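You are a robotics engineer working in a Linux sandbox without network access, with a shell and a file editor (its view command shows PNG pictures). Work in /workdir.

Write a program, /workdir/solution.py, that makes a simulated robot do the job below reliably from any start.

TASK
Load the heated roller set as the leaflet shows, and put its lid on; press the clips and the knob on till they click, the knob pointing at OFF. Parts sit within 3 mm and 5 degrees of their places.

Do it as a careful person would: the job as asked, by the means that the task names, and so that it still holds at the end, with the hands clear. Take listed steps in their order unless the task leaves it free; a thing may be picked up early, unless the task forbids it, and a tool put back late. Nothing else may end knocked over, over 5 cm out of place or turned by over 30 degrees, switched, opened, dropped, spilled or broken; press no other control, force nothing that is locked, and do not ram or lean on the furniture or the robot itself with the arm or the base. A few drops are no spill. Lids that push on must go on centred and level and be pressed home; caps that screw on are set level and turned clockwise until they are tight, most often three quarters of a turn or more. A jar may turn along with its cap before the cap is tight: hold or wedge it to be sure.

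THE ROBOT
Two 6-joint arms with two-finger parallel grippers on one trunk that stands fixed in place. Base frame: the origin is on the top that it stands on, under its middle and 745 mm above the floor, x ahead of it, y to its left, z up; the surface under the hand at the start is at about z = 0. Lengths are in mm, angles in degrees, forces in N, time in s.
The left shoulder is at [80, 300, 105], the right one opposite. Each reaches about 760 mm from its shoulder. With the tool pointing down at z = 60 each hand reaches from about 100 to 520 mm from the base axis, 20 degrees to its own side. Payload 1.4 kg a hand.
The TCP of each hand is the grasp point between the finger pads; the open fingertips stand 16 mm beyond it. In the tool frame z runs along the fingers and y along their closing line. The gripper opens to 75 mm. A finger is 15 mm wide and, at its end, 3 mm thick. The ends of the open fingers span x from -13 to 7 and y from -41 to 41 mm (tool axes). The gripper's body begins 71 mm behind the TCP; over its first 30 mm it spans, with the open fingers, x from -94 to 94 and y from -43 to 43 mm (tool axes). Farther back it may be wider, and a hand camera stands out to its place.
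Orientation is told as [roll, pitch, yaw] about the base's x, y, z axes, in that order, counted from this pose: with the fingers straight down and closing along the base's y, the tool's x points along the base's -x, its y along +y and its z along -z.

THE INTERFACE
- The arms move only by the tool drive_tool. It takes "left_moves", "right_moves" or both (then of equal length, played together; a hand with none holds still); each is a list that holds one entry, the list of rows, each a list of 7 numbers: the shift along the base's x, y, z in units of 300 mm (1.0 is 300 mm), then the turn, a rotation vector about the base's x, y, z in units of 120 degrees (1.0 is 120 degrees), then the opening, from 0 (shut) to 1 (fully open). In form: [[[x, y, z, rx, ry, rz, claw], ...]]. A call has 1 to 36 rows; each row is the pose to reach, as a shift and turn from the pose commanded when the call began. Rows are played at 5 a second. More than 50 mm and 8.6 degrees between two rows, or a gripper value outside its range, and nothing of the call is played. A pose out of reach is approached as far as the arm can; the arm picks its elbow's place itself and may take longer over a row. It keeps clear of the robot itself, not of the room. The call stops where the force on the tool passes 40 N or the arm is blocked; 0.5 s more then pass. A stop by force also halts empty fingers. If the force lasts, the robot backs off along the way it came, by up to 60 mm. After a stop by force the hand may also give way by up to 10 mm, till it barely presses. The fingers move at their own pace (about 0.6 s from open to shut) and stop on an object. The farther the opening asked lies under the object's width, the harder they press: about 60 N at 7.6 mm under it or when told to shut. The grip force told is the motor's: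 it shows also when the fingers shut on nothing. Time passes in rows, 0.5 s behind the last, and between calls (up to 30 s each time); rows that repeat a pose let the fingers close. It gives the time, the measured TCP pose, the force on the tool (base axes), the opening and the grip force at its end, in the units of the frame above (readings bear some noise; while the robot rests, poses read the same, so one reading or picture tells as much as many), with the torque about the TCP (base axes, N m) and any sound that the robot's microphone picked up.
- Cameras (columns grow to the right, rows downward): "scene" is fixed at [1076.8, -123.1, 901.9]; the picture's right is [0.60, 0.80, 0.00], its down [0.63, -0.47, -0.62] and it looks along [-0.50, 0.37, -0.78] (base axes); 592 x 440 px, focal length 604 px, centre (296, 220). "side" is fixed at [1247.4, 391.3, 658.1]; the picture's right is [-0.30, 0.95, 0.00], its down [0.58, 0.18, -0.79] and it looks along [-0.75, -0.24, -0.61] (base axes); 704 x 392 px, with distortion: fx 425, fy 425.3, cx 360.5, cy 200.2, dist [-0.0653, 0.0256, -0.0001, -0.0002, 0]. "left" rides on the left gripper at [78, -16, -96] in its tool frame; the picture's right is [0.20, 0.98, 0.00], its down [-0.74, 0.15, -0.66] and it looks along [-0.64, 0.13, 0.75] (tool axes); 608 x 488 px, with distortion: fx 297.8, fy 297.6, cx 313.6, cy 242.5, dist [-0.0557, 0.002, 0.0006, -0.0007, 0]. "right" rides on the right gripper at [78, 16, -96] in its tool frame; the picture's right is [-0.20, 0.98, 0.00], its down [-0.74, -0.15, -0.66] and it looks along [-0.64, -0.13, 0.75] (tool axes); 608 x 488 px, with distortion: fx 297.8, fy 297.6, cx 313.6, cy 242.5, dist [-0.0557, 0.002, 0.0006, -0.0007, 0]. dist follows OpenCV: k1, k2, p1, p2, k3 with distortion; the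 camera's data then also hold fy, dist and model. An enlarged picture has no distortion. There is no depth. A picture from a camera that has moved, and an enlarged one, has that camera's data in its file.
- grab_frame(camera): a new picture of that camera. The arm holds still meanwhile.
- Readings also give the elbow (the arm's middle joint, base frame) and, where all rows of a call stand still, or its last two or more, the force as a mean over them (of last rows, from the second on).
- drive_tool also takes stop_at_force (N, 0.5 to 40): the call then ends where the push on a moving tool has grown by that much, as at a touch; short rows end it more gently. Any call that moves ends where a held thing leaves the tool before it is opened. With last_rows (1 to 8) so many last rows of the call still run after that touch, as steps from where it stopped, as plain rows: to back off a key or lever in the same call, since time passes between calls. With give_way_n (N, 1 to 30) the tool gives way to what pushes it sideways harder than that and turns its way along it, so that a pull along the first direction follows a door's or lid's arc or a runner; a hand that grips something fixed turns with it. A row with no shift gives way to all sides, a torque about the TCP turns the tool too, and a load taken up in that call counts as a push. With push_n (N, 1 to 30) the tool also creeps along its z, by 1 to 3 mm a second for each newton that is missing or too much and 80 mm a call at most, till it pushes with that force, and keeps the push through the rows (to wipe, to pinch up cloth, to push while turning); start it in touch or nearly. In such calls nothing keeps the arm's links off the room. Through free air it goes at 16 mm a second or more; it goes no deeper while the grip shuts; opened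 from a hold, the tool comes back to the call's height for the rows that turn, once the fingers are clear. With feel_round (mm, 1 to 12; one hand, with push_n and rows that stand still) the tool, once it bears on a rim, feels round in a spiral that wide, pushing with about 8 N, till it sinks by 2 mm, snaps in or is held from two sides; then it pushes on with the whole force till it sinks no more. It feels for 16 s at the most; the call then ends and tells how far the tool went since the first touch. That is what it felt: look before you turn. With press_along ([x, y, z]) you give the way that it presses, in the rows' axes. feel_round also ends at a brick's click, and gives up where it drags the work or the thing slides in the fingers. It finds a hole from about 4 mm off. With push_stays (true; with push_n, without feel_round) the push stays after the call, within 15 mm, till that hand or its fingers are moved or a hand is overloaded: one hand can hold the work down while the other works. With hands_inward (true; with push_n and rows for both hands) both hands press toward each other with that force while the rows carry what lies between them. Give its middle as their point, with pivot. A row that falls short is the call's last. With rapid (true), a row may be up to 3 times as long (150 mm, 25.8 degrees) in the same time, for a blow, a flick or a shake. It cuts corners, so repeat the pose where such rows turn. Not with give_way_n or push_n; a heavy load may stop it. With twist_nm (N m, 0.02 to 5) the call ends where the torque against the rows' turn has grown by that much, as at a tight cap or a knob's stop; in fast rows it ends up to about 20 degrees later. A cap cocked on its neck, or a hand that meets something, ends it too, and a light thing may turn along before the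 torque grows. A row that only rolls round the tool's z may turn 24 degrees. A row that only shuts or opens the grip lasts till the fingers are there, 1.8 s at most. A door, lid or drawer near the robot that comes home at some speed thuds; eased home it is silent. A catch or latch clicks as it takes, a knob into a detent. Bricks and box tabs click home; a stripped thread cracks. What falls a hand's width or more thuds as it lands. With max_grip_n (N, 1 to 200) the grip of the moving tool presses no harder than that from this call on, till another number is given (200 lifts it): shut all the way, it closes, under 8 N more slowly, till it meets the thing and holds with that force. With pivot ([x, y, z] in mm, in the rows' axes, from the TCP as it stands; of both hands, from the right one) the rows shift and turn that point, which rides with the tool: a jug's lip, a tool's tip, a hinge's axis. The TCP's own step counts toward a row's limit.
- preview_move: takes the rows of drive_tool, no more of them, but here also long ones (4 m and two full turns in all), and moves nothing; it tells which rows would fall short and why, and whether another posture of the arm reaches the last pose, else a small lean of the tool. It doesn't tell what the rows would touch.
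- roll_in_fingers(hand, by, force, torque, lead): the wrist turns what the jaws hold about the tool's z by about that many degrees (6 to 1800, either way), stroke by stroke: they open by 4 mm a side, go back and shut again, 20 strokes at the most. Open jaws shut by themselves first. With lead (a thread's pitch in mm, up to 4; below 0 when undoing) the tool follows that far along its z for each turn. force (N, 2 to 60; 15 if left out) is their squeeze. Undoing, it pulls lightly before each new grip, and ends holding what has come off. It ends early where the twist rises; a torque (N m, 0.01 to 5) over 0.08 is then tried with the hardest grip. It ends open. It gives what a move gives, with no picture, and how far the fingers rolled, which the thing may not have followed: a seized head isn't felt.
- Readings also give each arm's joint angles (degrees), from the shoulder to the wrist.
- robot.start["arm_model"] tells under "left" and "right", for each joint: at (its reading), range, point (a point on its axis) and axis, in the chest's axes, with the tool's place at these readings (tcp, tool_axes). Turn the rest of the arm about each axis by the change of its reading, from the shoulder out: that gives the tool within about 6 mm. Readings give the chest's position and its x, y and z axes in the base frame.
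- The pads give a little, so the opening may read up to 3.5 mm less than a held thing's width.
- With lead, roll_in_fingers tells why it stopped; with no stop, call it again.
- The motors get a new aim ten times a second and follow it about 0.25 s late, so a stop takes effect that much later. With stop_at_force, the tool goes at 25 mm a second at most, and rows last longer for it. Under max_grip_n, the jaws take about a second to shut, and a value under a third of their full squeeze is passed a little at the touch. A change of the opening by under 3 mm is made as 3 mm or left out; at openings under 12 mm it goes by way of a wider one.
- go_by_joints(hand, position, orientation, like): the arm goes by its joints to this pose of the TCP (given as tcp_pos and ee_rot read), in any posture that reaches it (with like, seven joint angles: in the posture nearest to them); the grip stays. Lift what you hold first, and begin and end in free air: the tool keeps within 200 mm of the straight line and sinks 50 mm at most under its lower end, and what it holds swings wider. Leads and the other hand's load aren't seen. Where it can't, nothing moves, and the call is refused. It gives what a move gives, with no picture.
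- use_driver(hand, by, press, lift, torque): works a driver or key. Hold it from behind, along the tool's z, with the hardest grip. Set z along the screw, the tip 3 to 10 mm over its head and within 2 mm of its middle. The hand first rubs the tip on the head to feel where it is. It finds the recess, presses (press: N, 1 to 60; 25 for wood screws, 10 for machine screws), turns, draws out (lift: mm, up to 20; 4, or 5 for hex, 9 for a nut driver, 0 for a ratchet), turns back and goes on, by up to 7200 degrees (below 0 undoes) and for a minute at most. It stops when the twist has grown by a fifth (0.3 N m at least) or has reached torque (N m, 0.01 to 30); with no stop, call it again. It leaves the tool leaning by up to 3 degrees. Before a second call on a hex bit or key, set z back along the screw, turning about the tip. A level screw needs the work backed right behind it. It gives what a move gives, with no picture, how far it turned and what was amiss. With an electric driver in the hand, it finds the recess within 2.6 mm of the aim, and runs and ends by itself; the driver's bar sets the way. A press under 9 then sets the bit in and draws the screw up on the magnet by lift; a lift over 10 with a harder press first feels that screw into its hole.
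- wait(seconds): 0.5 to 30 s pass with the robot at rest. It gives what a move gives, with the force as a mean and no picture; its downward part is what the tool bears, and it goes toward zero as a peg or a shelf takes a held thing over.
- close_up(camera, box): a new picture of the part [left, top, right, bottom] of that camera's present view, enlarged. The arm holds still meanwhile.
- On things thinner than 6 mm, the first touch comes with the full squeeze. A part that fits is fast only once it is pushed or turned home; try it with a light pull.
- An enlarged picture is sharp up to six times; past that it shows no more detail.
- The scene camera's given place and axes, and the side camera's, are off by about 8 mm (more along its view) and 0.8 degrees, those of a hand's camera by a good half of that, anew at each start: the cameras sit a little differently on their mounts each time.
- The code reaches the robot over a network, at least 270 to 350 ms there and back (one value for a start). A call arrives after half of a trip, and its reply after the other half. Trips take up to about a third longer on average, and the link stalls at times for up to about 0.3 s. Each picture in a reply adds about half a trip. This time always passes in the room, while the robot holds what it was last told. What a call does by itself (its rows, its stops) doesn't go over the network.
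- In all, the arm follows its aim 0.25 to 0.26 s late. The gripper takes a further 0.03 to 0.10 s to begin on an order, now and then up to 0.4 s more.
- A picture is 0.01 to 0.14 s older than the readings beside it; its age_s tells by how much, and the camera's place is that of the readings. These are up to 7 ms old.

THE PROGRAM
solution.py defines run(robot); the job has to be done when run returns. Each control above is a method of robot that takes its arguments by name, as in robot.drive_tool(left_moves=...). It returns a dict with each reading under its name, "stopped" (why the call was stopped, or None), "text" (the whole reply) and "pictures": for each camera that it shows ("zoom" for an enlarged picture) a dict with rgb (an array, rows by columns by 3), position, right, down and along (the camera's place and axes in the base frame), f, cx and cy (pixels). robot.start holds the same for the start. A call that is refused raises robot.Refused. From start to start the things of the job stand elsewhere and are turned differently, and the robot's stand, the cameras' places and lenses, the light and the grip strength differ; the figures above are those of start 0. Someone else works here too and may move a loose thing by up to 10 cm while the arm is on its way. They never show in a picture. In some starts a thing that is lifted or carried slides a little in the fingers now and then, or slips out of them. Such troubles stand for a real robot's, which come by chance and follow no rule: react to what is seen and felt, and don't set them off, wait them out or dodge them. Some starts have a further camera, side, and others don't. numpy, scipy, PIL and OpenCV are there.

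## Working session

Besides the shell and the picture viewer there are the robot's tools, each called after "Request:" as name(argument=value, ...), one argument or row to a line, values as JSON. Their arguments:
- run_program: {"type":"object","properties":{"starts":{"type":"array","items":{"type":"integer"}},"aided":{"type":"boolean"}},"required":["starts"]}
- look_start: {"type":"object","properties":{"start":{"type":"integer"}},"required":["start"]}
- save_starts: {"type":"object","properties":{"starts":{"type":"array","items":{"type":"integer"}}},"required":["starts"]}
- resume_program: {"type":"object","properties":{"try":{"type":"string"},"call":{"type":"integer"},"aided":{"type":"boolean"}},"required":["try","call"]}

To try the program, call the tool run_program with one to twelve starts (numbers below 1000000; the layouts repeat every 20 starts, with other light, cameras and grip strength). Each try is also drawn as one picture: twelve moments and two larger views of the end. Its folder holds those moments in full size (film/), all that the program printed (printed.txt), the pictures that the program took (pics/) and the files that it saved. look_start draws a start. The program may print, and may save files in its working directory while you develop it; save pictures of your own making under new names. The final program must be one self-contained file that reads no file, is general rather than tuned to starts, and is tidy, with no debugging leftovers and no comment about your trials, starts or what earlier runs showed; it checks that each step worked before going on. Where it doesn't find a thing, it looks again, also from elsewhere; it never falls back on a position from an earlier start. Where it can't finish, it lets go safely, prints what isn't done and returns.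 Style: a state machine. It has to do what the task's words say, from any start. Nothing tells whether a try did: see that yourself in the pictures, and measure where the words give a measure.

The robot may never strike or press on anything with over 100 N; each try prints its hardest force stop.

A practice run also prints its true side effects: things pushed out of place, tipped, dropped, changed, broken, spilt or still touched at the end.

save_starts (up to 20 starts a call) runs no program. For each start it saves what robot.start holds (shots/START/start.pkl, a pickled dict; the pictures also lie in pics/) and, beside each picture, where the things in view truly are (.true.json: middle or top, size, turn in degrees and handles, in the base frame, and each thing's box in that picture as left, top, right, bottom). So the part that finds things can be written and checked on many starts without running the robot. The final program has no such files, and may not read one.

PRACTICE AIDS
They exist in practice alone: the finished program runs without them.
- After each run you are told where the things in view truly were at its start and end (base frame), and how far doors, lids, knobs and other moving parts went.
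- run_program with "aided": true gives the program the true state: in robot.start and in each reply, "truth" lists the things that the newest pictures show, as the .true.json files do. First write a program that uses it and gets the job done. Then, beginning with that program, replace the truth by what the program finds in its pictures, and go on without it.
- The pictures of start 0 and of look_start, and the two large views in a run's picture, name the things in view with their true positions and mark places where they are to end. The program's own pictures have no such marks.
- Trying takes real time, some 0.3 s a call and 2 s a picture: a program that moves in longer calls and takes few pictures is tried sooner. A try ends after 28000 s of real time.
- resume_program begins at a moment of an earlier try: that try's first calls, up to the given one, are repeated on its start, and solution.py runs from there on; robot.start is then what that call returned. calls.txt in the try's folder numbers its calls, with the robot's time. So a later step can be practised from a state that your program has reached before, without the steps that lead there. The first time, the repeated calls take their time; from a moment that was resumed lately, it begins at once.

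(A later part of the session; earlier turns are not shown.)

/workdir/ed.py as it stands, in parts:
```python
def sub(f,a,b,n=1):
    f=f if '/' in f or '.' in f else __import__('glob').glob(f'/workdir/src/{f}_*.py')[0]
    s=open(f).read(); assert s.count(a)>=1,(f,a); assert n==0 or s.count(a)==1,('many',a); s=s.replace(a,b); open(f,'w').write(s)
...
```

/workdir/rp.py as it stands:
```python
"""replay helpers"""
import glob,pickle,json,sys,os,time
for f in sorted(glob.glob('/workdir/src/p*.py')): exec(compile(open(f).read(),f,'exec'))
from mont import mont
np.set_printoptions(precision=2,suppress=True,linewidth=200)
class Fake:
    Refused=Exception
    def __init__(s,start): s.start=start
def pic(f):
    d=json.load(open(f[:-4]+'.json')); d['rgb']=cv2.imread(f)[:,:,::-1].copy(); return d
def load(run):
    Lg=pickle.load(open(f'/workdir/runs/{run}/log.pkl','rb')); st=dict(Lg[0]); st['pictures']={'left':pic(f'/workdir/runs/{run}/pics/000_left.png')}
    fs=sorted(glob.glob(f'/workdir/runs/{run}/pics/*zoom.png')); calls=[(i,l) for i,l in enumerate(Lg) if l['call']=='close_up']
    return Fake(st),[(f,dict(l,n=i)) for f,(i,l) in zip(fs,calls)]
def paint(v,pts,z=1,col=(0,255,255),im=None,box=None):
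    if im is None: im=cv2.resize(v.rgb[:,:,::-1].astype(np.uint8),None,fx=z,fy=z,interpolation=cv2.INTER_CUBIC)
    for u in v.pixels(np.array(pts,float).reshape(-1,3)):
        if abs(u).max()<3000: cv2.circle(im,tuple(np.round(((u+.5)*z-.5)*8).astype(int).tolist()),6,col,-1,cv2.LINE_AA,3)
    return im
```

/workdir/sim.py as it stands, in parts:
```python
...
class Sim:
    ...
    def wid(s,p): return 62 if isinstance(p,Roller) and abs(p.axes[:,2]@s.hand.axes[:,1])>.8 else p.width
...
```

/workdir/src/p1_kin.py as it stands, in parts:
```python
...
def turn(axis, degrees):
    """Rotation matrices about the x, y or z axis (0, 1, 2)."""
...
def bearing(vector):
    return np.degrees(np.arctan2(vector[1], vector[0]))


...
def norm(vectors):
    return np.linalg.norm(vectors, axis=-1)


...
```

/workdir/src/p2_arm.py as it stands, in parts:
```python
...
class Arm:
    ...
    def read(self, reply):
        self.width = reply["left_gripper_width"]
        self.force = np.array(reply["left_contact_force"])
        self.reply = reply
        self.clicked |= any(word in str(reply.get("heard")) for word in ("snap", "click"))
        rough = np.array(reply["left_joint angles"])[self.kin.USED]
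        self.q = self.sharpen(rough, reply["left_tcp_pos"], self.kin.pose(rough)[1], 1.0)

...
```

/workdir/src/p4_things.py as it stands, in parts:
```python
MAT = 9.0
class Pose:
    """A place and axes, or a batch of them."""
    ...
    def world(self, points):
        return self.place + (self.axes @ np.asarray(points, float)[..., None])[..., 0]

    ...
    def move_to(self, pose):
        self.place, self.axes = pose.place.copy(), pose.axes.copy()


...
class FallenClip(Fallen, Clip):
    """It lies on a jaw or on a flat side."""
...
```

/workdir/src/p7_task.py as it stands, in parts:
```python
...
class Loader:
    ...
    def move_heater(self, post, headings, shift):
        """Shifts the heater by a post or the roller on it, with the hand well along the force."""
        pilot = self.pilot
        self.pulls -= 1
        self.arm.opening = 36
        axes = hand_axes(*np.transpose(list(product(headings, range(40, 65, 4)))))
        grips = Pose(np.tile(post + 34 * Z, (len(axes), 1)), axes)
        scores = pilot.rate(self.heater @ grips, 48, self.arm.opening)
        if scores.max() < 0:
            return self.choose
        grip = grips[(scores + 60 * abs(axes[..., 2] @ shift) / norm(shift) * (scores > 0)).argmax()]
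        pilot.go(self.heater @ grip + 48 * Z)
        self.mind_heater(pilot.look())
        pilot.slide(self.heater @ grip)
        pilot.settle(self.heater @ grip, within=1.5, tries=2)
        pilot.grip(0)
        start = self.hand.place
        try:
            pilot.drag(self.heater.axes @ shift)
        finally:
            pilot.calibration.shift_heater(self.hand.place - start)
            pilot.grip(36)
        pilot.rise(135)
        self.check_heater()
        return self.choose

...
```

```bash
cd /workdir && cat src/p6_pilot.py
```

```text
class Hand(Pose):
    """The gripper's shape in tool axes, and its true pose."""

    # Sections through a finger: z, least x, greatest x, thickness.
    FINGER = np.array([[16, -5, 5, 3], [11, -9, 6, 4], [6, -13, 6.5, 5.2], [-4, -22, 8, 7.7],
                       [-15, -31, 9.5, 10.5], [-28, -41, 11, 14], [-42, -52, 13, 17.5],
                       [-62, -90, 16, 23]])
    TIP = 16.0
    LENS, CAMERA = np.array([-0.64, 0.13, 0.75]), np.array([86, -17.5, -105])

    def finger(self, opening, side):
        return np.array([[[x, side * (opening / 2 + y), z] for y in (0, thickness)
                          for x in np.linspace(least, most, 4)]
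                         for z, least, most, thickness in self.FINGER])

    def outlines(self, opening):
        """Convex bodies that hide the scene from the hand's camera."""
        fingers = [self.finger(opening, side) for side in (-1, 1)]
        body = np.array(list(product((-90, 18), (-62, 62), (-60, -90))))
        pieces = [finger[span] for finger in fingers for span in (slice(0, 4), slice(3, 8))]
        return [self.world(piece.reshape(-1, 3)) for piece in pieces + [body]]

    def spheres(self, opening):
        """Middles, radii, and how much a millimetre of room counts at each."""
        fingers = np.concatenate([self.finger(opening, side) for side in (-1, 1)], 1)
        body = product(np.linspace(-90, 12, 5), np.linspace(-40, 40, 5), (-70, -100))
        cube = np.array(list(product((-11, 0, 11), repeat=3))) @ turn(1, -40).T
        stalk = np.linspace([-5, 0, -125], self.CAMERA, 7)
        groups = [(fingers[:5].reshape(-1, 3), 0, 4), (fingers[5:].reshape(-1, 3), 0, 1),
                  (list(body), 4, 1), (self.CAMERA + cube, 4, 1), (stalk, 7, 1),
                  ([[-44, 0, -125]], 32, 1), ([[-44, 0, -166]], 36, 1)]
        return np.array([[*middle, radius, worth] for middles, radius, worth in groups
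                         for middle in middles])


class Pilot:
    """Moves the hand among the things in true poses, and looks at them."""

    ROOM_WANTED = 15.0
    JOINT_SETS = np.array(list(product((0, 1), repeat=6)))

    def __init__(self, robot):
        self.robot, self.arm, self.hand, self.heater = robot, Arm(robot), Hand(), Heater()
        self.kin = self.arm.kin
        self.calibration = Calibration(self.kin, robot.start, self.heater)
        self.bench = Thing([box((-500, 1500), (-900, 900), (-100, MAT)),
                            box((-200, 75), (-300, 300), (0, 110)), cylinder(0, 0, 55, (0, 900)),
                            cylinder(*self.kin.base[:2], 76, (0, 150))])
        self.leaflet = Thing([box((-185, 260), (-400, -120), (0, 110)),
                              box((-185, 260), (-400, -160), (110, 350))])
        self.leaflet.attach(self.heater)
        self.things = []
        self.sync()

    @property
    def held(self):
        return [thing for thing in self.things if thing.carrier is self.hand]

    def sync(self):
        """Brings the hand and all that is carried up to date."""
        self.hand.move_to(self.calibration.tool(self.arm.q, self.arm.load()))
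        for thing in self.things + [self.leaflet]:
            if thing.carrier:
                thing.move_to(thing.carrier @ thing.hold)

    def picture(self, point=None, half=0):
        """The whole view of the hand's camera, or so many mm round a point, enlarged."""
        lens = self.robot.start["pictures"]["left"]
        size = np.array(lens["rgb"].shape[1::-1])
        middle = span = size / 2
        if half:
            x, y, depth = self.calibration.camera(self.hand).local(point)
            span = span * np.clip(lens["f"] * half / depth / span[1], 0.2, 1)
            middle = np.array([lens["cx"], lens["cy"]]) + lens["f"] * np.array([x, y]) / depth
            middle = np.clip(middle, span, size - span)
        frame = np.r_[middle - span, middle + span].astype(int).tolist()
        picture = self.robot.close_up(camera="left", box=frame)["pictures"]["zoom"]
        self.arm.q = self.arm.sharpen(self.arm.q, *self.calibration.reported_tool(picture), 0.05)
        view = View(picture, self.arm.q, self.arm.load(), self.arm.width)
        self.calibration.travel(view.q)
        self.place_view(view)
        return view

    def place_view(self, view):
        self.calibration.place_view(view)
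        self.sync()
        view.mask(self.hand.outlines(view.width))

    def look(self):
        """Takes a picture and, where it shows the heater, corrects the calibration by it."""
        view, calibration = self.picture(), self.calibration
        view.heater_due = len(landmarks(self.heater, view, self.things)[0]) > 70
        view.heater_seen = calibration.update(view, self.things, widest=8)
        if view.heater_due and not view.heater_seen:
            view.heater_seen = self.refit(view, 4, farthest=10)
        self.place_view(view)
        return view

    def refit(self, view, doubt, farthest=np.inf):
        """Fits the heater anew, as if it might have shifted by some mm; tells whether it fits."""
        calibration = self.calibration
        state, cov, before = calibration.x.copy(), calibration.cov.copy(), self.heater.place
        calibration.doubt_heater(doubt)
        fits = calibration.update(view, self.things, align_colours(calibration, view, self.things))
        fits = fits and norm(self.heater.place - before) < farthest
        if not fits:
            calibration.x, calibration.cov = state, cov
        self.place_view(view)
        return fits

    def shape(self, q, opening, loaded):
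        """The spheres of the hand, the forearm and, if loaded, what is held, at joint angles."""
        spheres = self.hand.spheres(opening)
        for thing in self.held if loaded else []:
            skin = thing.hold.world(thing.skin)
            spheres = np.vstack([spheres, np.c_[skin, np.tile([0, 1.5], (len(skin), 1))]])
        tool = self.calibration.tool(q)
        middles = tool.place[:, None] + spheres[:, :3] @ np.swapaxes(tool.axes, 1, 2)
        joints, lines = self.kin.chain(q)[:2]
        motor = joints[:, 4:5] + 45 * lines[:, 4:5]
        forearm = np.linspace(joints[:, 3], joints[:, 2], 4, axis=1)
        return (np.concatenate([middles, motor, forearm], 1),
                np.r_[spheres[:, 3], 34, 42, 36, 36, 45], np.r_[spheres[:, 4], np.ones(5)])

    def room(self, q, opening=None, loaded=True, without=()):
        """How far the hand keeps from everything at each row of joint angles, 30 at the most."""
        opening = self.arm.width if opening is None else opening
        middles, radii, worth = self.shape(q, opening, loaded)
        shoulder, elbow = np.moveaxis(self.kin.chain(q)[0][:, None, 1:3], 2, 0)
        along = ((middles - shoulder) * (elbow - shoulder)).sum(-1) / self.kin.links[0] ** 2
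        gaps = norm(middles - shoulder - np.clip(along, 0, 1)[..., None] * (elbow - shoulder)) - 35
        gaps[:, -4:] = 80
        for thing in [self.bench, self.leaflet] + self.things:
            if thing.carrier is not self.hand and thing not in without:
                local = thing.local(middles)
                outside = np.maximum(thing.bounds[0] - local, local - thing.bounds[1]).max(-1)
                near = outside < radii + 30 / worth
                gaps[near] = np.minimum(gaps[near], distances(local[near], thing.solids))
        return np.minimum(((gaps - radii) * worth).min(1), 30)

    def ease(self, q):
        """How comfortable postures are: nothing for a straight wrist and a bent elbow."""
        return -(0.05 * abs(q[..., 4] - 90) + 0.03 * abs(q[..., 5])
                 + 0.5 * np.maximum(0, 48 - q[..., 2]))

    def rate(self, poses, rise, opening, loaded=False):
        """Scores poses that the hand comes down to from a rise above; below 0 is no good."""
        (low, short), (high, high_short) = (self.calibration.solve(poses + up * Z)
                                            for up in (0, rise))
        fine = (np.maximum(short, high_short) < 0.1) & (np.minimum(low, high)[..., 2] > 34)
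        scores = np.full(fine.shape, -100.0)
        if fine.any():
            room = np.minimum(*(self.room(q[fine], opening, loaded) for q in (low, high)))
            comfort = np.minimum(self.ease(low[fine]), self.ease(high[fine]))
            scores[fine] = np.where(room > 4, np.minimum(room, 22) + 30 + comfort, room - 5)
        return scores

    def drive(self, rows, push=0 * Z, learn=False):
        stopped = self.arm.follow(rows, push, learn)
        self.sync()
        if stopped:
            raise Interrupted(f"the arm was stopped: {stopped}")

    def raised(self, q, level):
        """A path up from q, till the hand and what it holds are above a level.

        It is straight, though the hand tilts where the wrist bends no farther. Where that
        is out of reach, the arm rises by its shoulder.
        """
        middles, radii, _ = self.shape(q[None], self.arm.width, True)
        rises = np.linspace(0, max(0, level - (middles[0, :, 2] - radii).min()), 8)[:, None]
        line = self.calibration.tool(q) + rises * Z
        tilted = self.calibration.tool(self.calibration.solve(line)[0]).axes
        path = self.calibration.solve(Pose(line.place, tilted))[0]
        return path if path[-1, 2] > 26 else q - rises / 10 * SHOULDER

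    def rise(self, level, speed=14):
        self.drive(self.arm.paced(self.raised(self.arm.q, level), speed))

    def is_clear(self, path):
        """Whether a path has the room wanted, or gains it quickly from its ends."""
        room = self.room(path)
        gone = np.r_[0, np.cumsum(norm(np.diff(self.kin.pose(path)[0], axis=0)))]
        wanted = np.minimum(np.minimum(room[0] + 0.4 * gone, room[-1] + 0.4 * (gone[-1] - gone)),
                            self.ROOM_WANTED)
        return (room > wanted - 1).all()

    def route(self, goal):
        """The rows of a clear way to joint angles: up as far as needed, across, and down.

        With a load the soft arm dips as it starts, so it goes higher and more slowly.
        """
        levels, pace = ((165, 135, 95, 0), 0.45) if self.arm.payload else ((0, 65, 95, 135, 175), 1)
        ends = self.kin.pose(np.array([self.arm.q, goal]))[1]
        halfway = Rotation.from_matrix(ends).mean().as_matrix()
        homes = self.calibration.solve(Pose(self.kin.base + [[270, -90, 250], [310, -70, 250]],
                                            [halfway, hand_axes(-13, 35)]))[0]
        for detour, level in product(([], [homes[0]], [homes[1]]), levels):
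            up, down = self.raised(self.arm.q, level), self.raised(goal, level)[::-1]
            stops = [up[-1], *detour, down[0]]
            across = np.vstack([np.linspace(a, b, int(abs(b - a).max() / 3) + 3)
                                for a, b in zip(stops, stops[1:])])
            upright = all(self.room(leg).min() > min(self.room(leg[[end]])[0], 5) - 2
                          for leg, end in ((up, 0), (down, -1)))
            if upright and self.is_clear(across):
                return [self.arm.paced(leg, pace * speed, ease=True)
                        for leg, speed in ((up, 25), (across, 40), (down, 22))
                        if abs(leg[-1] - leg[0]).max() > 0.3] + [goal]
        return None

    def travel(self, goal):
        if not self.arm.aim_known:
            self.rise(135)
            self.arm.anchor(self.arm.q)
        rows = self.route(goal)
        if rows is None:
            raise Interrupted("there is no clear way")
        self.drive(np.vstack(rows), learn=not self.arm.payload)

    def go(self, pose):
        self.travel(self.calibration.solve(pose)[0])

    def slide(self, pose, speed=12, push=0 * Z):
        """Goes straight to a pose."""
        now, shares = self.calibration.tool(self.arm.q), np.linspace(0, 1, 8)[:, None]
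        swings = Rotation.from_rotvec(shares * spin_of(pose.axes @ now.axes.T), degrees=True)
        line = Pose(now.place + shares * (pose.place - now.place), swings.as_matrix() @ now.axes)
        self.drive(self.arm.paced(self.calibration.solve(line)[0], speed, ease=True), push)

    def settle(self, pose, point=0 * Z, within=0.6, tries=5, lever=0.35, height=0.35):
        """Brings a point on the tool to its place for a pose, by as few joints as will do.

        Gives by how much it is still off.
        """
        care = np.array([1, 1, height, 0.35, 0.35, lever])

        def miss(now):
            return care * np.r_[pose.world(point) - now.world(point),
                                spin_of(pose.axes @ now.axes.T)]

        for used in range(tries + 1):
            off = norm(miss(self.hand)[[0, 1, 2, 5]])
            if off < within * (1 + 0.15 * used) or used == tries:
                return off
            now = self.calibration.tool(self.arm.q)
            true = self.arm.q + self.calibration.joint_error(self.kin.weight(self.arm.q))
            moves = care[:, None] * self.kin.jacobian(true, now.world(point))
            moves = moves * self.JOINT_SETS[:, None]
            back = np.swapaxes(moves, 1, 2)
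            steps = np.linalg.solve(back @ moves + 0.1 * np.eye(6), back @ miss(now)[:, None])
            scatter = norm(norm(back) * self.arm.SCATTER)
            costs = (norm(miss(now) - (moves @ steps)[..., 0]) ** 2 + 0.3 * scatter ** 2
                     + 0.1 * norm(steps[..., 0]) ** 2)
            self.drive([self.arm.q + steps[costs[1:].argmin() + 1, :, 0]], learn=tries > 1)

    def drag(self, shift):
        """Draws what the fingers hold over the bench, pulling as hard as it takes."""
        start, way, force = self.hand + 0, shift / norm(shift), 9.0
        for _ in range(16):
            gone = (self.hand.place - start.place) @ way
            step = min(10, norm(shift) - gone)
            if step < 2.5 or force > 26:
                break
            self.slide(start + (gone + step) * way, speed=4, push=force * way)
            force += 0.3 * (gone + step - (self.hand.place - start.place) @ way)
        self.drive([self.arm.q])

    def sink(self):
        """Goes down till what is held rests on something."""
        start = self.hand + 0
        for depth in range(10, int(start.place[2]), 10):
            self.slide(start + -depth * Z, speed=6)
            if self.hand.place[2] > start.place[2] - depth + 7:
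                break

    def grip(self, opening):
        self.arm.grip(opening)
        self.sync()

    def look_at(self, target, heading, lean, distance=230):
        """Looks at a point, as nearly from a heading, lean and distance as reach and room allow."""
        changes = np.array(list(product(range(-60, 61, 15), range(-24, 41, 8), (-40, 0, 40, 90))))
        axes = hand_axes(heading + changes[:, 0], lean + changes[:, 1])
        sight = turn(1, 20) @ self.hand.LENS
        spots = self.calibration.mount_place + (distance + changes[:, 2:]) * sight
        q, short = self.calibration.solve(Pose(target - (axes @ spots[..., None])[..., 0], axes))
        order = [i for i in np.argsort(norm(changes / [20, 8, 45])) if short[i] < 0.1]
        for first in range(0, len(order), 30):
            batch = q[order[first:first + 30]]
            roomy = batch[self.room(batch) > 22]
            if len(roomy):
                self.travel(roomy[0])
                break
        return self.look()
```

```bash
cd /workdir && cat sim.py; cat mk2.sh mocks.sh; cat exp/log.py
```

```text
"""rough offline mock: python3 sim.py START [exp files]"""
from rp import *
COL=[(120,70,170),(235,100,140),(50,170,165)]
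DRY=os.environ.get('DRY','/tmp/dry')
class Refused(Exception): pass
class Sim:
    Refused=Refused
    def __init__(s,n):
        s.start=pickle.load(open(f'/workdir/shots/{n}/start.pkl','rb')); s.rng=np.random.default_rng(n); s.t=0; s.pics=0; s.calls=0
        s.arm=Arm(s); s.kin=s.arm.kin; s.q=s.arm.q.copy(); s.aim=s.q.copy(); s.cmd=Pose(*s.kin.pose(s.q)); s.width=75.
        s.H=Heater(); s.C=Calibration(s.kin,s.start,s.H); sd=np.sqrt(np.diag(s.C.cov)); sd[24:30]=0; s.C.x=s.C.x+0.7*sd*s.rng.normal(size=36)
        T=[t for f in glob.glob(f'/workdir/shots/{n}/pics/*.true.json') for t in json.load(open(f))['things']]
        h=[t for t in T if 'heater' in t['name']][0]; s.C.x[33:]=[*h['centre'][:2],wrap(h['yaw']-180)]; s.H.move_to(Pose([*h['centre'][:2],0],turn(2,wrap(h['yaw']-180))))
        s.parts=[]; s.H.place[0]+=float(os.environ.get('DX',0)); s.C.x[33]=s.H.place[0]
        def add(p,x,y,a=0): p.move_to(s.H@Pose([x,y,MAT],turn(2,a))); s.parts.append(p)
        for i in range(3):
            for j in range(4): add(Roller((i+j)%3),-205-66*i,-58+66*j)
        for i in range(4): add(Clip(),-60+60*i,145,(-5,6,-8,5)[i])
        add(Knob(),-125,145,-40)
        if 'Lid' in globals(): add(Lid(),275,40,90)
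        if os.environ.get('FALL'):
            k,x,y,a=map(int,os.environ['FALL'].split(',')); s.parts[k].move_to(Pose([x,y,MAT],turn(2,a))@s.parts[k].on_its_side)
        if os.environ.get('HFALL'):
            k,x,y,a=map(int,os.environ['HFALL'].split(',')); s.parts[k].move_to(s.H@Pose([x,y,MAT],turn(2,a))@s.parts[k].on_its_side)
        if os.environ.get('CLIP'): s.parts[12].place=s.H.world([-72,118,MAT])
        s.hand=Hand(); s.held=None; s.fixed=False; s.push=0; s.sound=''; s.worst=99
    def true(s):
        s.load=s.kin.weight(s.q)-Arm.STIFFNESS*(s.aim-s.q); s.hand.move_to(s.C.tool(s.q,s.load))
        if s.held and s.fixed:
            d=(s.hand@s.held.hold).place-s.held.place; d[2]=0
            if isinstance(s.held,Roller):
                for t in [s.H]+[t for t in s.parts if t.place[2]>45]: t.place=t.place+d
                s.C.x[33:35]+=d[:2]
        elif s.held: s.held.move_to(s.hand@s.held.hold)
    def step(s,aim,lag=True):
        s.aim,aim=aim,aim-s.push-(Arm.LAG_ROWS*(aim-s.aim) if lag else 0); g=Arm.FRICTION_PER_LOAD*abs(s.kin.weight(s.q)); q=np.clip(s.q,aim-Arm.FRICTION[0]-g,aim+Arm.FRICTION[1]+g)
        s.q=q+(abs(q-s.q)>.03)*np.minimum(Arm.SCATTER*.5,abs(q-s.q))*s.rng.normal(size=6); s.true()
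        if isinstance(s.held,Roller):
            lid=s.parts[-1]; r=s.held; pts=r.world(np.vstack([circle(z*Z,r.radius,36,0)[:,:3] for z in np.arange(0,62,1.)]))
            moved=0*Z; now=r.place.copy(); way=(now-getattr(s,'last',now))*[1,1,0]; s.last=now
            for _ in range(60):
                l=lid.local(pts); d=distances(l,lid.solids[1:]); k=d.argmin()
                if d[k]>-.1: break
                n=-(lid.axes@(l[k]*[1,1,0])); n/=norm(n); w=way/(norm(way)+1e-9)
                ang=np.clip(wrap(bearing(w)-bearing(n)),-22,22); step=.4*turn(2,ang)@n; lid.place=lid.place+step; moved=moved+step
            if norm(moved): print('   SIM pushed lid',moved,'to',s.H.local(lid.place),'at roller z %.1f'%r.local(pts[k])[2])
            d=distances(lid.local(pts),lid.solids[:1]).min()
            if d<0: print('   SIM touch roller on lid top',round(d,1))
        sp=s.hand.spheres(s.width); P=s.hand.world(sp[:,:3])
        for t in [s.H]+s.parts:
            if t is not s.held:
                d=(t.distances(P)-sp[:,3]).min()
                if d<-1 and d<s.worst-1: print('   SIM touch',getattr(t,'name','heater'),t.place,round(d,1),'call',s.calls); s.worst=d
    def rep(s):
        s.calls+=1; d={k:v for k,v in s.start.items() if k!='pictures'}; p,R=s.kin.pose(s.q); s.worst=99
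        d.update({'left_tcp_pos':list(np.round(p,1)),'left_joint angles':list(np.round(np.insert(s.q,2,0),1)),'time':s.t,'text':'','heard':s.sound,'left_gripper_width':s.width,'stopped':None}); s.sound=''; return d
    def grip(s,w):
        if s.held and w>s.width+1:
            p=s.held; s.held=None; l=s.H.local(p.place); seats=np.vstack([Heater.POSTS.reshape(-1,3),Heater.SLOTS,Heater.SPINDLE,[38,0,51]]); k=norm((seats-l)[:,:2]).argmin()
            print('   SIM released',p.name,'off',l-seats[k],'tilt %.1f'%np.degrees(np.arccos(p.axes[2,2])),'yaw %.1f'%bearing(s.H.axes.T@p.axes[:,0]),'t %.0f'%s.t)
            if isinstance(p,Lid) and l[2]<70 and norm((seats[-1]-l)[:2])<20: p.move_to(s.H@Pose([*l[:2],51.2 if abs(seats[-1]-l)[:2].max()<3.2 else 57.5],s.H.axes.T@turn(2,bearing(p.axes[:,0]))))
            elif abs(p.axes[2,2])<.5: p.move_to(Pose(p.middle*[1,1,0]+MAT*Z,turn(2,bearing(p.axes[:,2])))@p.on_its_side)
            elif norm((seats[k]-l)[:2])<4 and not isinstance(p,Lid): p.move_to(s.H@Pose(seats[k]))
            else: p.move_to(Pose(p.place*[1,1,0]+((113.2 if l[2]>104 else 96) if isinstance(p,Lid) and l[2]>80 else MAT)*Z,turn(2,bearing(p.axes[:,0]))))
        if not s.held and w<s.width:
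            for p in s.parts:
                if p.distances(s.hand.world([[0,0,k] for k in (0,5,10,15)])).min()<0 and w<s.wid(p):
                    s.held=p; s.fixed=p.place[2]>45 and not isinstance(p,Lid); p.attach(s.hand); y=p.hold.world([0,0,31 if s.wid(p)==62 else p.GRASP[2]])[1]; p.hold.place[1]-=y; print('   SIM grasp',p.name,s.H.local(p.place),'side %.1f'%y,'lean %.0f'%np.degrees(np.arccos(-s.hand.axes[2,2])),'heading %.0f'%bearing(s.hand.axes[:,2]))
        s.width=max(w,s.wid(s.held)-1.5 if s.held else 0)
    def wid(s,p): return 62 if isinstance(p,Roller) and abs(p.axes[:,2]@s.hand.axes[:,1])>.8 else p.width
    def drive_tool(s,left_moves,**k):
        r=np.array(left_moves[0]); assert 1<=len(r)<=36; pr=np.zeros(7); c0=s.cmd
        for w in r:
            assert norm(w[:3]-pr[:3])*300<=50 and norm(spin_of(spin(w[3:6]*120)@spin(pr[3:6]*120).T))<=8.6 and 0<=w[6]<=1; pr=w
            s.cmd=Pose(c0.place+w[:3]*300,spin(w[3:6]*120)@c0.axes); s.grip(w[6]*75); s.step(s.kin.solve(s.cmd.place,s.cmd.axes)[0])
        s.t+=len(r)*.2+.85; return s.rep()
    def go_by_joints(s,hand,position,orientation,**k):
        s.cmd=Pose(position,Rotation.from_euler('xyz',orientation,degrees=True).as_matrix()@turn(1,180)); s.step(s.kin.solve(s.cmd.place,s.cmd.axes)[0],False); s.t+=1.5; return s.rep()
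    def grab_frame(s,camera): return s.rep()
    def wait(s,seconds): s.t+=seconds; return s.rep()
    def close_up(s,camera,box):
        s.true(); s.pics+=1; s.t+=.5; K=2
        F,CX,CY=(262.7,313.9,242.3) if box[2]-box[0]>600 else (lambda z:(297.8*z,(313.6-box[0])*z,(242.5-box[1])*z))(608/(box[2]-box[0]))
        v=View(dict(rgb=np.zeros((486*K,608*K,3)),f=F*K,cx=CX*K,cy=CY*K),s.q,s.load,s.width); s.C.place_view(v); im=np.full((486*K,608*K,3),(130,133,140),np.uint8)
        def hull(P,c):
            P=np.array(P,float).reshape(-1,3); z=(P-v.place)@v.axes[:,2]
            if z.max()<12: return
            if z.min()<10:
                a,b=P[z>=10],P[z<10]; za,zb=z[z>=10],z[z<10]; P=np.vstack([a,(a[:,None]+(b-a[:,None])*((za[:,None]-10)/(za[:,None]-zb))[...,None]).reshape(-1,3)])
            cv2.fillConvexPoly(im,cv2.convexHull(np.int32(np.round(v.pixels(P)*4))),tuple(int(x) for x in c),shift=2)
        def cyl(t,c,r,z0,z1,col): hull(t.world(np.vstack([circle(np.array([c[0],c[1],z]),r,40,0)[:,:3] for z in (z0,z1)])),col)
        def bx(t,x,y,z,col): hull(t.world(np.array(list(product(x,y,z)))),col)
        bx(s.H,(-155,155),(-95,95),(9,51),(225,220,205)); bx(s.H,(-70,146),(-83,83),(51,51),(160,162,170)); cyl(s.H,Heater.SPINDLE,8.3,51.4,51.4,(90,90,95)); items=[]
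        for size in range(3):
            for p in Heater.POSTS[size]:
                cyl(s.H,p,Heater.RING_RADII[size],51.2,51.2,COL[size])
                if not any(norm(t.place-s.H.world(p))<1 for t in s.parts): items.append((s.H.world(p),lambda p=p,size=size:cyl(s.H,p,Heater.POST_RADII[size],51,95,(190,185,180))))
        def draw(t):
            if isinstance(t,Roller):
                c=np.array(COL[t.colour]); cyl(t,(0,0),t.radius,0,4,c*.7); cyl(t,(0,0),t.radius-1.2,4,58,c*.7); cyl(t,(0,0),t.radius,58,62,c*.7)
                if t.local(v.place)[2]<0: cyl(t,(0,0),t.radius,0,0,c*.8); cyl(t,(0,0),t.radius*.55,0,0,c*.4)
                if t.local(v.place)[2]>62: cyl(t,(0,0),t.radius,62,62,c); cyl(t,(0,0),3,62,62,(250,250,250))
            elif isinstance(t,Clip):
                for k in (-1,1):
                    for pc in ([(5,0),(10.4,0),(10.4,9),(8.5,17),(3.2,17),(3.2,4)],[(8.5,17),(8.25,36),(6,36),(2,22.4),(2,17.5)],[(-2,17.5),(2,17.5),(2,22.4),(-2,22.4)]): hull(t.world([[x*k,y,z] for x,z in pc for y in (-12,12)]),(30,30,32))
            elif isinstance(t,Knob): cyl(t,(0,0),13.2,0,16.8,(60,60,62)); bx(t,(1.3,13),(-1.3,1.3),(16.8,16.8),(230,230,230))
            else:
                old=im.copy(); hull(t.world(t.BODY_SHAPE),(150,110,190)); im[:]=cv2.addWeighted(old,.6,im,.4,0); cyl(t,(0,0),10.4,72,90,(90,50,130)); hull(t.world(t.HEAD_SHAPE),(110,65,160))
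        items+=[(t.place,lambda t=t:draw(t)) for t in s.parts]
        for _,f in sorted(items,key=lambda i:-norm((i[0]-v.place)[:2])): f()
        for o in s.hand.outlines(s.width): hull(o,(45,43,42))
        im=cv2.resize(im,(608,486),interpolation=cv2.INTER_AREA); im=np.clip(im+s.rng.normal(0,2,im.shape),0,255).astype(np.uint8); cv2.imwrite(DRY+'/%03d.png'%s.pics,im[:,:,::-1])
        p,R=s.kin.pose(s.q); A=R@s.C.mount_axes; s.calls+=1
        return dict(stopped=None,text='',pictures=dict(zoom=dict(rgb=im,f=F,cx=CX,cy=CY,position=list(p+R@s.C.mount_place),right=A[:,0],down=A[:,1],along=A[:,2])))
_follow=Arm.follow
def follow(self,path,push=0*Z,learn=False):
    s=getattr(self.robot,'r',self.robot)
    if push[2]<-20: s.sound='snap'
    keep=self.payload; self.payload=0; r=_follow(self,path,0*Z,learn); self.payload=keep; return r
Arm.follow=follow
if __name__=='__main__':
    os.makedirs(DRY,exist_ok=True); sim=Sim(int(sys.argv[1]))
    for f in sys.argv[2:]: exec(compile(open(f).read(),f,'exec'))
    _look2=Pilot.look
    def look2(self):
        v=_look2(self); a=[t for t in self.things if isinstance(t,Lid)]
        if a and os.environ.get('SKIP'): print('      lid error before look (heater frame)',self.heater.local(a[0].place)-sim.H.local(sim.parts[-1].place))
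        return v
    Pilot.look=look2
    if os.environ.get('SKIP'):
        n=int(os.environ['SKIP']); _init=Loader.calibrate
        def init(self):
            _init(self); done=self.jobs[:n]; del self.jobs[:n]
            for j in done:
                p=j.make(); p.move_to(self.heater@j.seat); p.attach(self.heater); self.things.append(p)
                t=[t for t in sim.parts if t.name==j.name and t.place[2]<20][0]; t.move_to(sim.H@j.seat)
            return self.search
        Loader.calibrate=init
    os.chdir(DRY); t0=time.process_time(); run(sim); print('sim time %.0f pics %d calls %d cpu %.0f'%(sim.t,sim.pics,sim.calls,time.process_time()-t0))
#!/bin/sh
# mk2.sh name start ENV... : one mock run in the background
n=$1; s=$2; shift; shift
env "$@" OMP_NUM_THREADS=1 OPENBLAS_NUM_THREADS=1 DRY=/tmp/dry$n timeout 550 python3 sim.py $s exp/log.py > /tmp/m_$n.txt 2>&1
#!/bin/sh
# mocks.sh starts... : runs the mock, two at a time; output in /tmp/m_N.txt
for s in "$@"; do echo $s; done | xargs -P 2 -I{} sh -c 'OMP_NUM_THREADS=1 OPENBLAS_NUM_THREADS=1 DRY=/tmp/dry{} timeout 500 python3 sim.py {} exp/log.py $PATCH > /tmp/m_{}.txt 2>&1'
for s in "$@"; do echo "== $s set_downs $(grep -c '] set_down' /tmp/m_$s.txt) touches $(grep -c 'SIM touch' /tmp/m_$s.txt) "; grep -E '^(hook|pinch|swept)' /tmp/m_$s.txt | cut -c1-170; tail -2 /tmp/m_$s.txt | cut -c1-250; done


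import pickle, time, traceback, io, os, glob
np.set_printoptions(precision=1, suppress=True, linewidth=200, legacy='1.25')
RESUME = None
import builtins
def print(*a, flush=True):
    with open('trace.txt', 'a') as f: builtins.print(*a, file=f)
    if 'Sim' in globals(): builtins.print(*a, flush=True)
class Logged:
    def __init__(s, robot, first=0):
        s.r = robot; s.start = robot.start; s.Refused = robot.Refused; s.time = 0; s.states = {}
        s.log = [dict(call='none')] * first + [dict({k: v for k, v in robot.start.items() if k != 'pictures'}, call='start')]
    def __getattr__(s, name):
        def call(**k):
            r = getattr(s.r, name)(**k)
            d = {a: b for a, b in r.items() if a != 'pictures'}; d['call'] = name; d['args'] = k
            s.log.append(d); s.time = r.get('time', s.time)
            if r.get('stopped'): print('STOPPED', len(s.log) - 1, r['stopped'])
            if r.get('heard'): print('SOUND', len(s.log) - 1, r['heard'])
            return r
        return call
    def save(s): pickle.dump(s.log, open('log.pkl', 'wb')); pickle.dump(s.states, open('states.pkl', 'wb'))
class Pick(pickle.Pickler):
    def persistent_id(s, o):
        if isinstance(o, Logged): return 'robot'
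        if isinstance(o, type) and globals().get(o.__name__) is o and o.__module__ == Loader.__module__: return o.__name__
def freeze(o):
    b = io.BytesIO(); Pick(b).dump(o); return b.getvalue()
def thaw(b, robot):
    u = pickle.Unpickler(io.BytesIO(b)); u.persistent_load = lambda k: robot if k == 'robot' else globals()[k]; return u.load()
QUIET = ('grasp', 'release', 'insert', 'approach')
def traced(robot, cls):
    import inspect
    for name in [n for n, f in vars(cls).items() if n in STATES]:
        def wrapped(self, f=getattr(cls, name), name=name):
            k = len(robot.log) - 1; robot.states[k, name] = freeze(self)
            print('[%d %.0fs] %s' % (k, robot.time, name), flush=True); return f(self)
        wrapped.__name__ = name; setattr(cls, name, wrapped)
STATES = 'examine push_heater make_room tell_ends find_heater calibrate search choose pull_heater stretch hook approach grasp set_down carry align insert release verify recover press check_lid withdraw put_down'.split()
TROUBLES = []
_int = Interrupted.__init__
def init_(self, why): TROUBLES.append(why[:44]); _int(self, why)
Interrupted.__init__ = init_
_attempt = Loader.attempt
def attempt(self, state):
    def inner():
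        try: return state()
        except Interrupted: raise
        except Exception as e: TROUBLES.append('EXC ' + repr(e)[:60]); print(traceback.format_exc()); raise
    inner.__name__ = state.__name__
    return _attempt(self, inner)
Loader.attempt = attempt
_fit = Part.fit
def fit(self, view, *a, **k):
    b = self.place.copy(); r = _fit(self, view, *a, **k)
    if self.carrier or (r[0] < .6 and r[1] > .35 and self in a[0]): print('    fit', self.name, self.place, '%.2f %.2f' % r, 'moved', self.place - b)
    return r
Part.fit = fit
_look = Pilot.look
def look(self):
    v = _look(self); print('  look #%d' % (len(self.robot.log) - 1), 'due' * int(v.heater_due), 'seen' * int(v.heater_seen), 'at', self.hand.place, 'lean %.0f' % np.degrees(np.arccos(-self.hand.axes[2, 2])), 'heading %.0f' % bearing(self.hand.axes[:, 2]))
    self.robot.log[-1].update(q=v.q, load=v.load, width=v.width, x=self.calibration.x.copy(), cov=self.calibration.cov.astype(np.float32), things=[(type(t).__name__, getattr(t, 'colour', 0), t.place.copy(), t.axes.copy(), type(t.carrier).__name__) for t in self.things])
    return v
Pilot.look = look
def spy(cls, name, tell):
    f = getattr(cls, name)
    def g(self, *a, **k):
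        r = f(self, *a, **k)
        try: print(*tell(self, r, *a))
        except Exception as e: print('spy', name, repr(e))
        return r
    g.__name__ = name; setattr(cls, name, g)
def _sw(s): return spin_of(s.seat.axes.T @ s.part.axes)
spy(Loader, 'plan_pinch', lambda s, r, lid: ('pinch', s.heater.local(lid.place), s.pilot.calibration.solve(r[0])[0], 'lack %.1f' % r[1]))
spy(Loader, 'plan_hook', lambda s, r, lid: ('hook', r[1]))
spy(Loader, 'is_seated', lambda s, r, *a: ('seated', s.part.name, r, s.offset, _sw(s)))
spy(Loader, 'check_lid', lambda s, r: ('lid', r.__name__, s.offset, _sw(s)))
spy(Loader, 'insert', lambda s, r: ('inserted', r.__name__, s.offset))
spy(Loader, 'push_home', lambda s, r, pose: ('pushed', s.arm.force, s.hand.place - pose.place, s.arm.clicked))
spy(Pilot, 'settle', lambda s, r, *a: ('    settled %.1f' % r,))
def truth(robot, word, low=-99):
    for d in robot.log[::-1]:
        if 'truth' in d: return [(t['centre'], t['yaw'], t['tilt']) for t in d['truth'] if word in t['name'] and t['centre'][2] > low]
def script(loader, state): loader.run(getattr(loader, state))
def run(robot):
    try:
        if RESUME:
            name, call, state = RESUME; first = pickle.load(open('/workdir/shots/%s/start.pkl' % 15, 'rb'))
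            robot = Logged(robot, call); robot.start = dict(first, **{k: v for k, v in robot.start.items() if k != 'pictures'})
            loader = thaw(pickle.load(open('/workdir/runs/%s/states.pkl' % name, 'rb'))[call, state], robot); traced(robot, Loader)
            script(loader, state)
        else:
            robot = Logged(robot); traced(robot, Loader); loader = Loader(robot); loader.run(loader.find_heater); TROUBLES.append('left %d' % len(loader.jobs))
    except Exception: print(traceback.format_exc()); builtins.print(traceback.format_exc()[-300:])
    finally: robot.save(); builtins.print('t', robot.time, 'troubles', TROUBLES)
```

```bash
cd /workdir
python3 - <<'EOF'
import re
s=open('sim.py').read()
s=s.replace("""        if os.environ.get('CLIP'):""","""        if os.environ.get('CFALL'):
            k,x,y,a,st=map(int,os.environ['CFALL'].split(',')); s.parts[12+k].move_to(s.H@Pose([x,y,MAT],turn(2,a))@FallenClip.STANCES[st])
        if os.environ.get('HMOVE'):
            d=np.array([*map(float,os.environ['HMOVE'].split(',')),0]); s.H.place=s.H.place+d; s.C.x[33:35]+=d[:2]
        if os.environ.get('CLIP'):""")
s=s.replace("""            elif abs(p.axes[2,2])<.5: p.move_to(""","""            elif abs(p.axes[2,2])<.5 and isinstance(p,Clip): p.move_to(Pose(p.middle*[1,1,0]+MAT*Z,turn(2,bearing(p.axes[:,2])))@FallenClip.STANCES[int(abs(p.axes[2,1])>.7)])
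            elif abs(p.axes[2,2])<.5: p.move_to(""")
s=s.replace("""    def wid(s,p): return 62 if""","""    def wid(s,p):
        if isinstance(p,Clip): return (19,24,36)[abs(p.axes.T@s.hand.axes[:,1]).argmax()]
        return 62 if""")
s=s.replace("""y=p.hold.world([0,0,31 if s.wid(p)==62 else p.GRASP[2]])[1]""","""y=p.hold.world([0,0,31 if s.wid(p)==62 else 18 if s.wid(p)==36 else p.GRASP[2]])[1]""")
open('sim.py','w').write(s)
from ed import *
sub('p7',"""        grip = grips[(scores + 60 * abs(axes[..., 2] @ shift) / norm(shift) * (scores > 0)).argmax()]
""","""        along = abs(axes[..., 2] @ shift) / norm(shift)
        grip = grips[((scores > 0) * (scores + 60 * along)).argmax()]
""")
EOF
cat ed.py; cat mk.sh; cat rp.py; ./mk.sh exp/log.py; awk 'length>100' src/*.py
(./mk2.sh a 0 SKIP=12 HMOVE=-13,40 &  ./mk2.sh b 1 SKIP=12 CFALL=1,10,160,30,0 ; wait); grep -vE '^    (fit|settled)|look #' /tmp/m_a.txt | cut -c1-200 | head -150
```

```text
def sub(f,a,b,n=1):
    f=f if '/' in f or '.' in f else __import__('glob').glob(f'/workdir/src/{f}_*.py')[0]
    s=open(f).read(); assert s.count(a)>=1,(f,a); assert n==0 or s.count(a)==1,('many',a); s=s.replace(a,b); open(f,'w').write(s)
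def between(f,a,b,new):
    f=f if '/' in f or '.' in f else __import__('glob').glob(f'/workdir/src/{f}_*.py')[0]
    s=open(f).read(); i=s.index(a); j=s.index(b,i+1) if b else len(s); open(f,'w').write(s[:i]+new+s[j:])
#!/bin/sh
# mk.sh [experiment files]: builds solution.py from the parts
cd /workdir && cat src/p*.py "$@" > solution.py
"""replay helpers"""
import glob,pickle,json,sys,os,time
for f in sorted(glob.glob('/workdir/src/p*.py')): exec(compile(open(f).read(),f,'exec'))
from mont import mont
np.set_printoptions(precision=2,suppress=True,linewidth=200)
class Fake:
    Refused=Exception
    def __init__(s,start): s.start=start
def pic(f):
    d=json.load(open(f[:-4]+'.json')); d['rgb']=cv2.imread(f)[:,:,::-1].copy(); return d
def load(run):
    Lg=pickle.load(open(f'/workdir/runs/{run}/log.pkl','rb')); st=dict(Lg[0]); st['pictures']={'left':pic(f'/workdir/runs/{run}/pics/000_left.png')}
    fs=sorted(glob.glob(f'/workdir/runs/{run}/pics/*zoom.png')); calls=[(i,l) for i,l in enumerate(Lg) if l['call']=='close_up']
    return Fake(st),[(f,dict(l,n=i)) for f,(i,l) in zip(fs,calls)]
def paint(v,pts,z=1,col=(0,255,255),im=None,box=None):
    if im is None: im=cv2.resize(v.rgb[:,:,::-1].astype(np.uint8),None,fx=z,fy=z,interpolation=cv2.INTER_CUBIC)
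    for u in v.pixels(np.array(pts,float).reshape(-1,3)):
        if abs(u).max()<3000: cv2.circle(im,tuple(np.round(((u+.5)*z-.5)*8).astype(int).tolist()),6,col,-1,cv2.LINE_AA,3)
    return im
[0 0s] find_heater
[4 7s] calibrate
[18 32s] search
      lid error before look (heater frame) [-0.8  0.2  0.4]
      lid error before look (heater frame) [-0.8  0.1  0.4]
      lid error before look (heater frame) [-0.8  0.1  0.4]
      lid error before look (heater frame) [-0.5 -0.1  0.4]
      lid error before look (heater frame) [-0.4 -0.1  0.4]
[34 61s] choose
[34 61s] make_room
[34 61s] push_heater
      lid error before look (heater frame) [-0.4 -0.1  0.4]
   SIM grasp small roller [12.  52.  51.2] side -0.6 lean 64 heading -79
   SIM released small roller off [0. 0. 0.] tilt 0.0 yaw 0.0 t 79
      lid error before look (heater frame) [-0.3 -0.1  0.4]
[46 87s] choose
[46 87s] approach
      lid error before look (heater frame) [-0.3  0.   0.4]
      lid error before look (heater frame) [-0.3 -0.   0.4]
[50 94s] grasp
   SIM grasp clip [-48.6 134.9   9. ] side 0.2 lean 16 heading -6
[52 98s] carry
      lid error before look (heater frame) [-0.2 -0.1  0.4]
[55 104s] align
      lid error before look (heater frame) [-0.3 -0.2  0.4]
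[59 110s] insert
inserted release [-0.9  0.6  5.9]
[61 114s] release
   SIM released clip off [-0.6  0.7  5.6] tilt 0.7 yaw 0.5 t 114
   SIM touch clip [423.7  56.9  51.2] -1.2 call 62
[63 117s] press
      lid error before look (heater frame) [-0.3 -0.6  0.4]
seated clip True [-0.9  0.1  0.5] [0.1 0.3 0.1]
   SIM grasp clip [-118.   -72.    51.2] side -0.6 lean 13 heading 2
SOUND 71 snap
pushed [0.1 0.5 0. ] [-0.9  0.7  0.8] True
[72 131s] release
   SIM released clip off [ 0. -0.  0.] tilt 0.0 yaw 0.0 t 131
   SIM touch clip [423.7  56.9  51.2] -1.1 call 73
[74 134s] verify
      lid error before look (heater frame) [-0.4 -0.7  0.4]
seated clip True [-1.3  0.   1.4] [ 0.1 -0.7 -0.2]
[75 134s] choose
[75 134s] approach
      lid error before look (heater frame) [-0.4 -0.5  0.4]
      lid error before look (heater frame) [-0.4 -0.5  0.4]
[81 148s] grasp
   SIM grasp clip [ 11.4 134.9   9. ] side 0.1 lean 16 heading 6
[83 151s] carry
      lid error before look (heater frame) [-0.3 -0.4  0.4]
[86 157s] align
      lid error before look (heater frame) [-0.3 -0.5  0.4]
[90 163s] insert
inserted release [-1.3  1.   6.5]
[92 167s] release
   SIM released clip off [-1.1  0.9  6.2] tilt 0.6 yaw 0.2 t 167
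[94 170s] press
      lid error before look (heater frame) [-0.2 -0.6  0.4]
seated clip True [-0.4  0.2  0.6] [ 0.3 -0.5  0.2]
   SIM grasp clip [-118.   -38.    51.2] side -0.6 lean 13 heading 1
SOUND 102 snap
pushed [0.1 0.5 0. ] [-0.5  0.3  0.1] True
[103 184s] release
   SIM released clip off [-0. -0.  0.] tilt 0.0 yaw 0.0 t 184
[105 187s] verify
      lid error before look (heater frame) [-0.2 -0.6  0.4]
seated clip True [-0.9  0.1  1.2] [ 0.3 -0.9  0.1]
[106 187s] choose
[106 187s] search
      lid error before look (heater frame) [-0.3 -0.4  0.4]
      lid error before look (heater frame) [-0.3 -0.3  0.4]
[110 195s] choose
[110 195s] examine
      lid error before look (heater frame) [-1.   0.4 -0.1]
      lid error before look (heater frame) [-1.   0.4 -0.1]
[116 203s] choose
[116 203s] approach
      lid error before look (heater frame) [-1.   0.5 -0.1]
      lid error before look (heater frame) [-0.7  0.1  0. ]
[121 213s] grasp
   SIM grasp clip [131.4 134.9   9. ] side 0.2 lean 44 heading -5
[123 217s] carry
      lid error before look (heater frame) [-0.8  0.2  0. ]
[126 223s] align
      lid error before look (heater frame) [-0.8  0.3  0. ]
[130 230s] insert
inserted release [-1.4  1.2  4.3]
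[132 234s] release
   SIM released clip off [1.7 3.2 3.8] tilt 4.2 yaw 10.0 t 234
   SIM touch clip [422.5 124.9  51.2] -1.1 call 132
[134 237s] press
      lid error before look (heater frame) [-0.7 -0.1  0. ]
seated clip True [-0.3  0.1  0.4] [ 0.   0.3 -0.1]
   SIM grasp clip [-118.    -4.    51.2] side -0.6 lean 13 heading 2
SOUND 142 snap
pushed [0.1 0.5 0. ] [-0.6  0.4  0.2] True
[143 252s] release
   SIM released clip off [-0.  0.  0.] tilt 0.0 yaw 0.0 t 252
[145 255s] verify
      lid error before look (heater frame) [-0.6 -0.1  0. ]
seated clip True [-0.8  0.1  1.3] [ 0.3 -0.9  0. ]
[146 255s] choose
[146 255s] examine
      lid error before look (heater frame) [-0.7  0.1  0. ]
      lid error before look (heater frame) [-0.7  0.1  0. ]
[152 266s] choose
[152 266s] approach
      lid error before look (heater frame) [-0.8  0.1  0. ]
      lid error before look (heater frame) [-1.4  0.2 -0. ]
[156 273s] grasp
   SIM grasp clip [ 71.4 134.9   9. ] side 1.0 lean 32 heading -7
[158 277s] carry
      lid error before look (heater frame) [-1.3  0.2 -0.1]
[161 282s] align
      lid error before look (heater frame) [-1.3  0.3 -0.1]
[165 288s] insert
inserted release [-2.6  0.6  4.7]
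[167 292s] release
   SIM released clip off [-2.5  0.7  4.5] tilt 0.1 yaw -0.2 t 292
[169 295s] press
      lid error before look (heater frame) [-1.2 -0.1 -0.1]
seated clip True [-0.3  0.1  0.3] [0.  0.2 0.1]
   SIM grasp clip [-118.    30.    51.2] side 0.8 lean 13 heading 0
SOUND 178 snap
pushed [0.1 0.5 0. ] [-0.2 -0.3 -0.2] True
[179 312s] release
   SIM released clip off [0. 0. 0.] tilt 0.0 yaw 0.0 t 312
[181 315s] verify
      lid error before look (heater frame) [-1.1 -0.2 -0.1]
seated clip True [-0.8  0.1  1.3] [ 0.2 -0.9  0.1]
[182 315s] choose
[182 315s] approach
      lid error before look (heater frame) [-1.2  0.2 -0.1]
      lid error before look (heater frame) [-1.2  0.2 -0.1]
[186 324s] grasp
   SIM grasp knob [-113.6  134.9    9. ] side 0.9 lean 16 heading -106
[188 328s] carry
      lid error before look (heater frame) [-1.2  0.4 -0.1]
[191 332s] align
      lid error before look (heater frame) [-1.2  0.4 -0.1]
[196 340s] insert
SOUND 200 snap
pushed [0.1 0.5 0. ] [0.  0.  0.2] True
inserted release [ 0.5 -0.2  1.2]
[201 350s] release
   SIM released knob off [-0.1  0.7  1.8] tilt 0.5 yaw -1.5 t 350
[203 353s] verify
      lid error before look (heater frame) [-1.3  0.4 -0.1]
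seated knob True [ 0.8 -1.3 -1.3] [-0.9 -0.8  1. ]
[205 353s] choose
```

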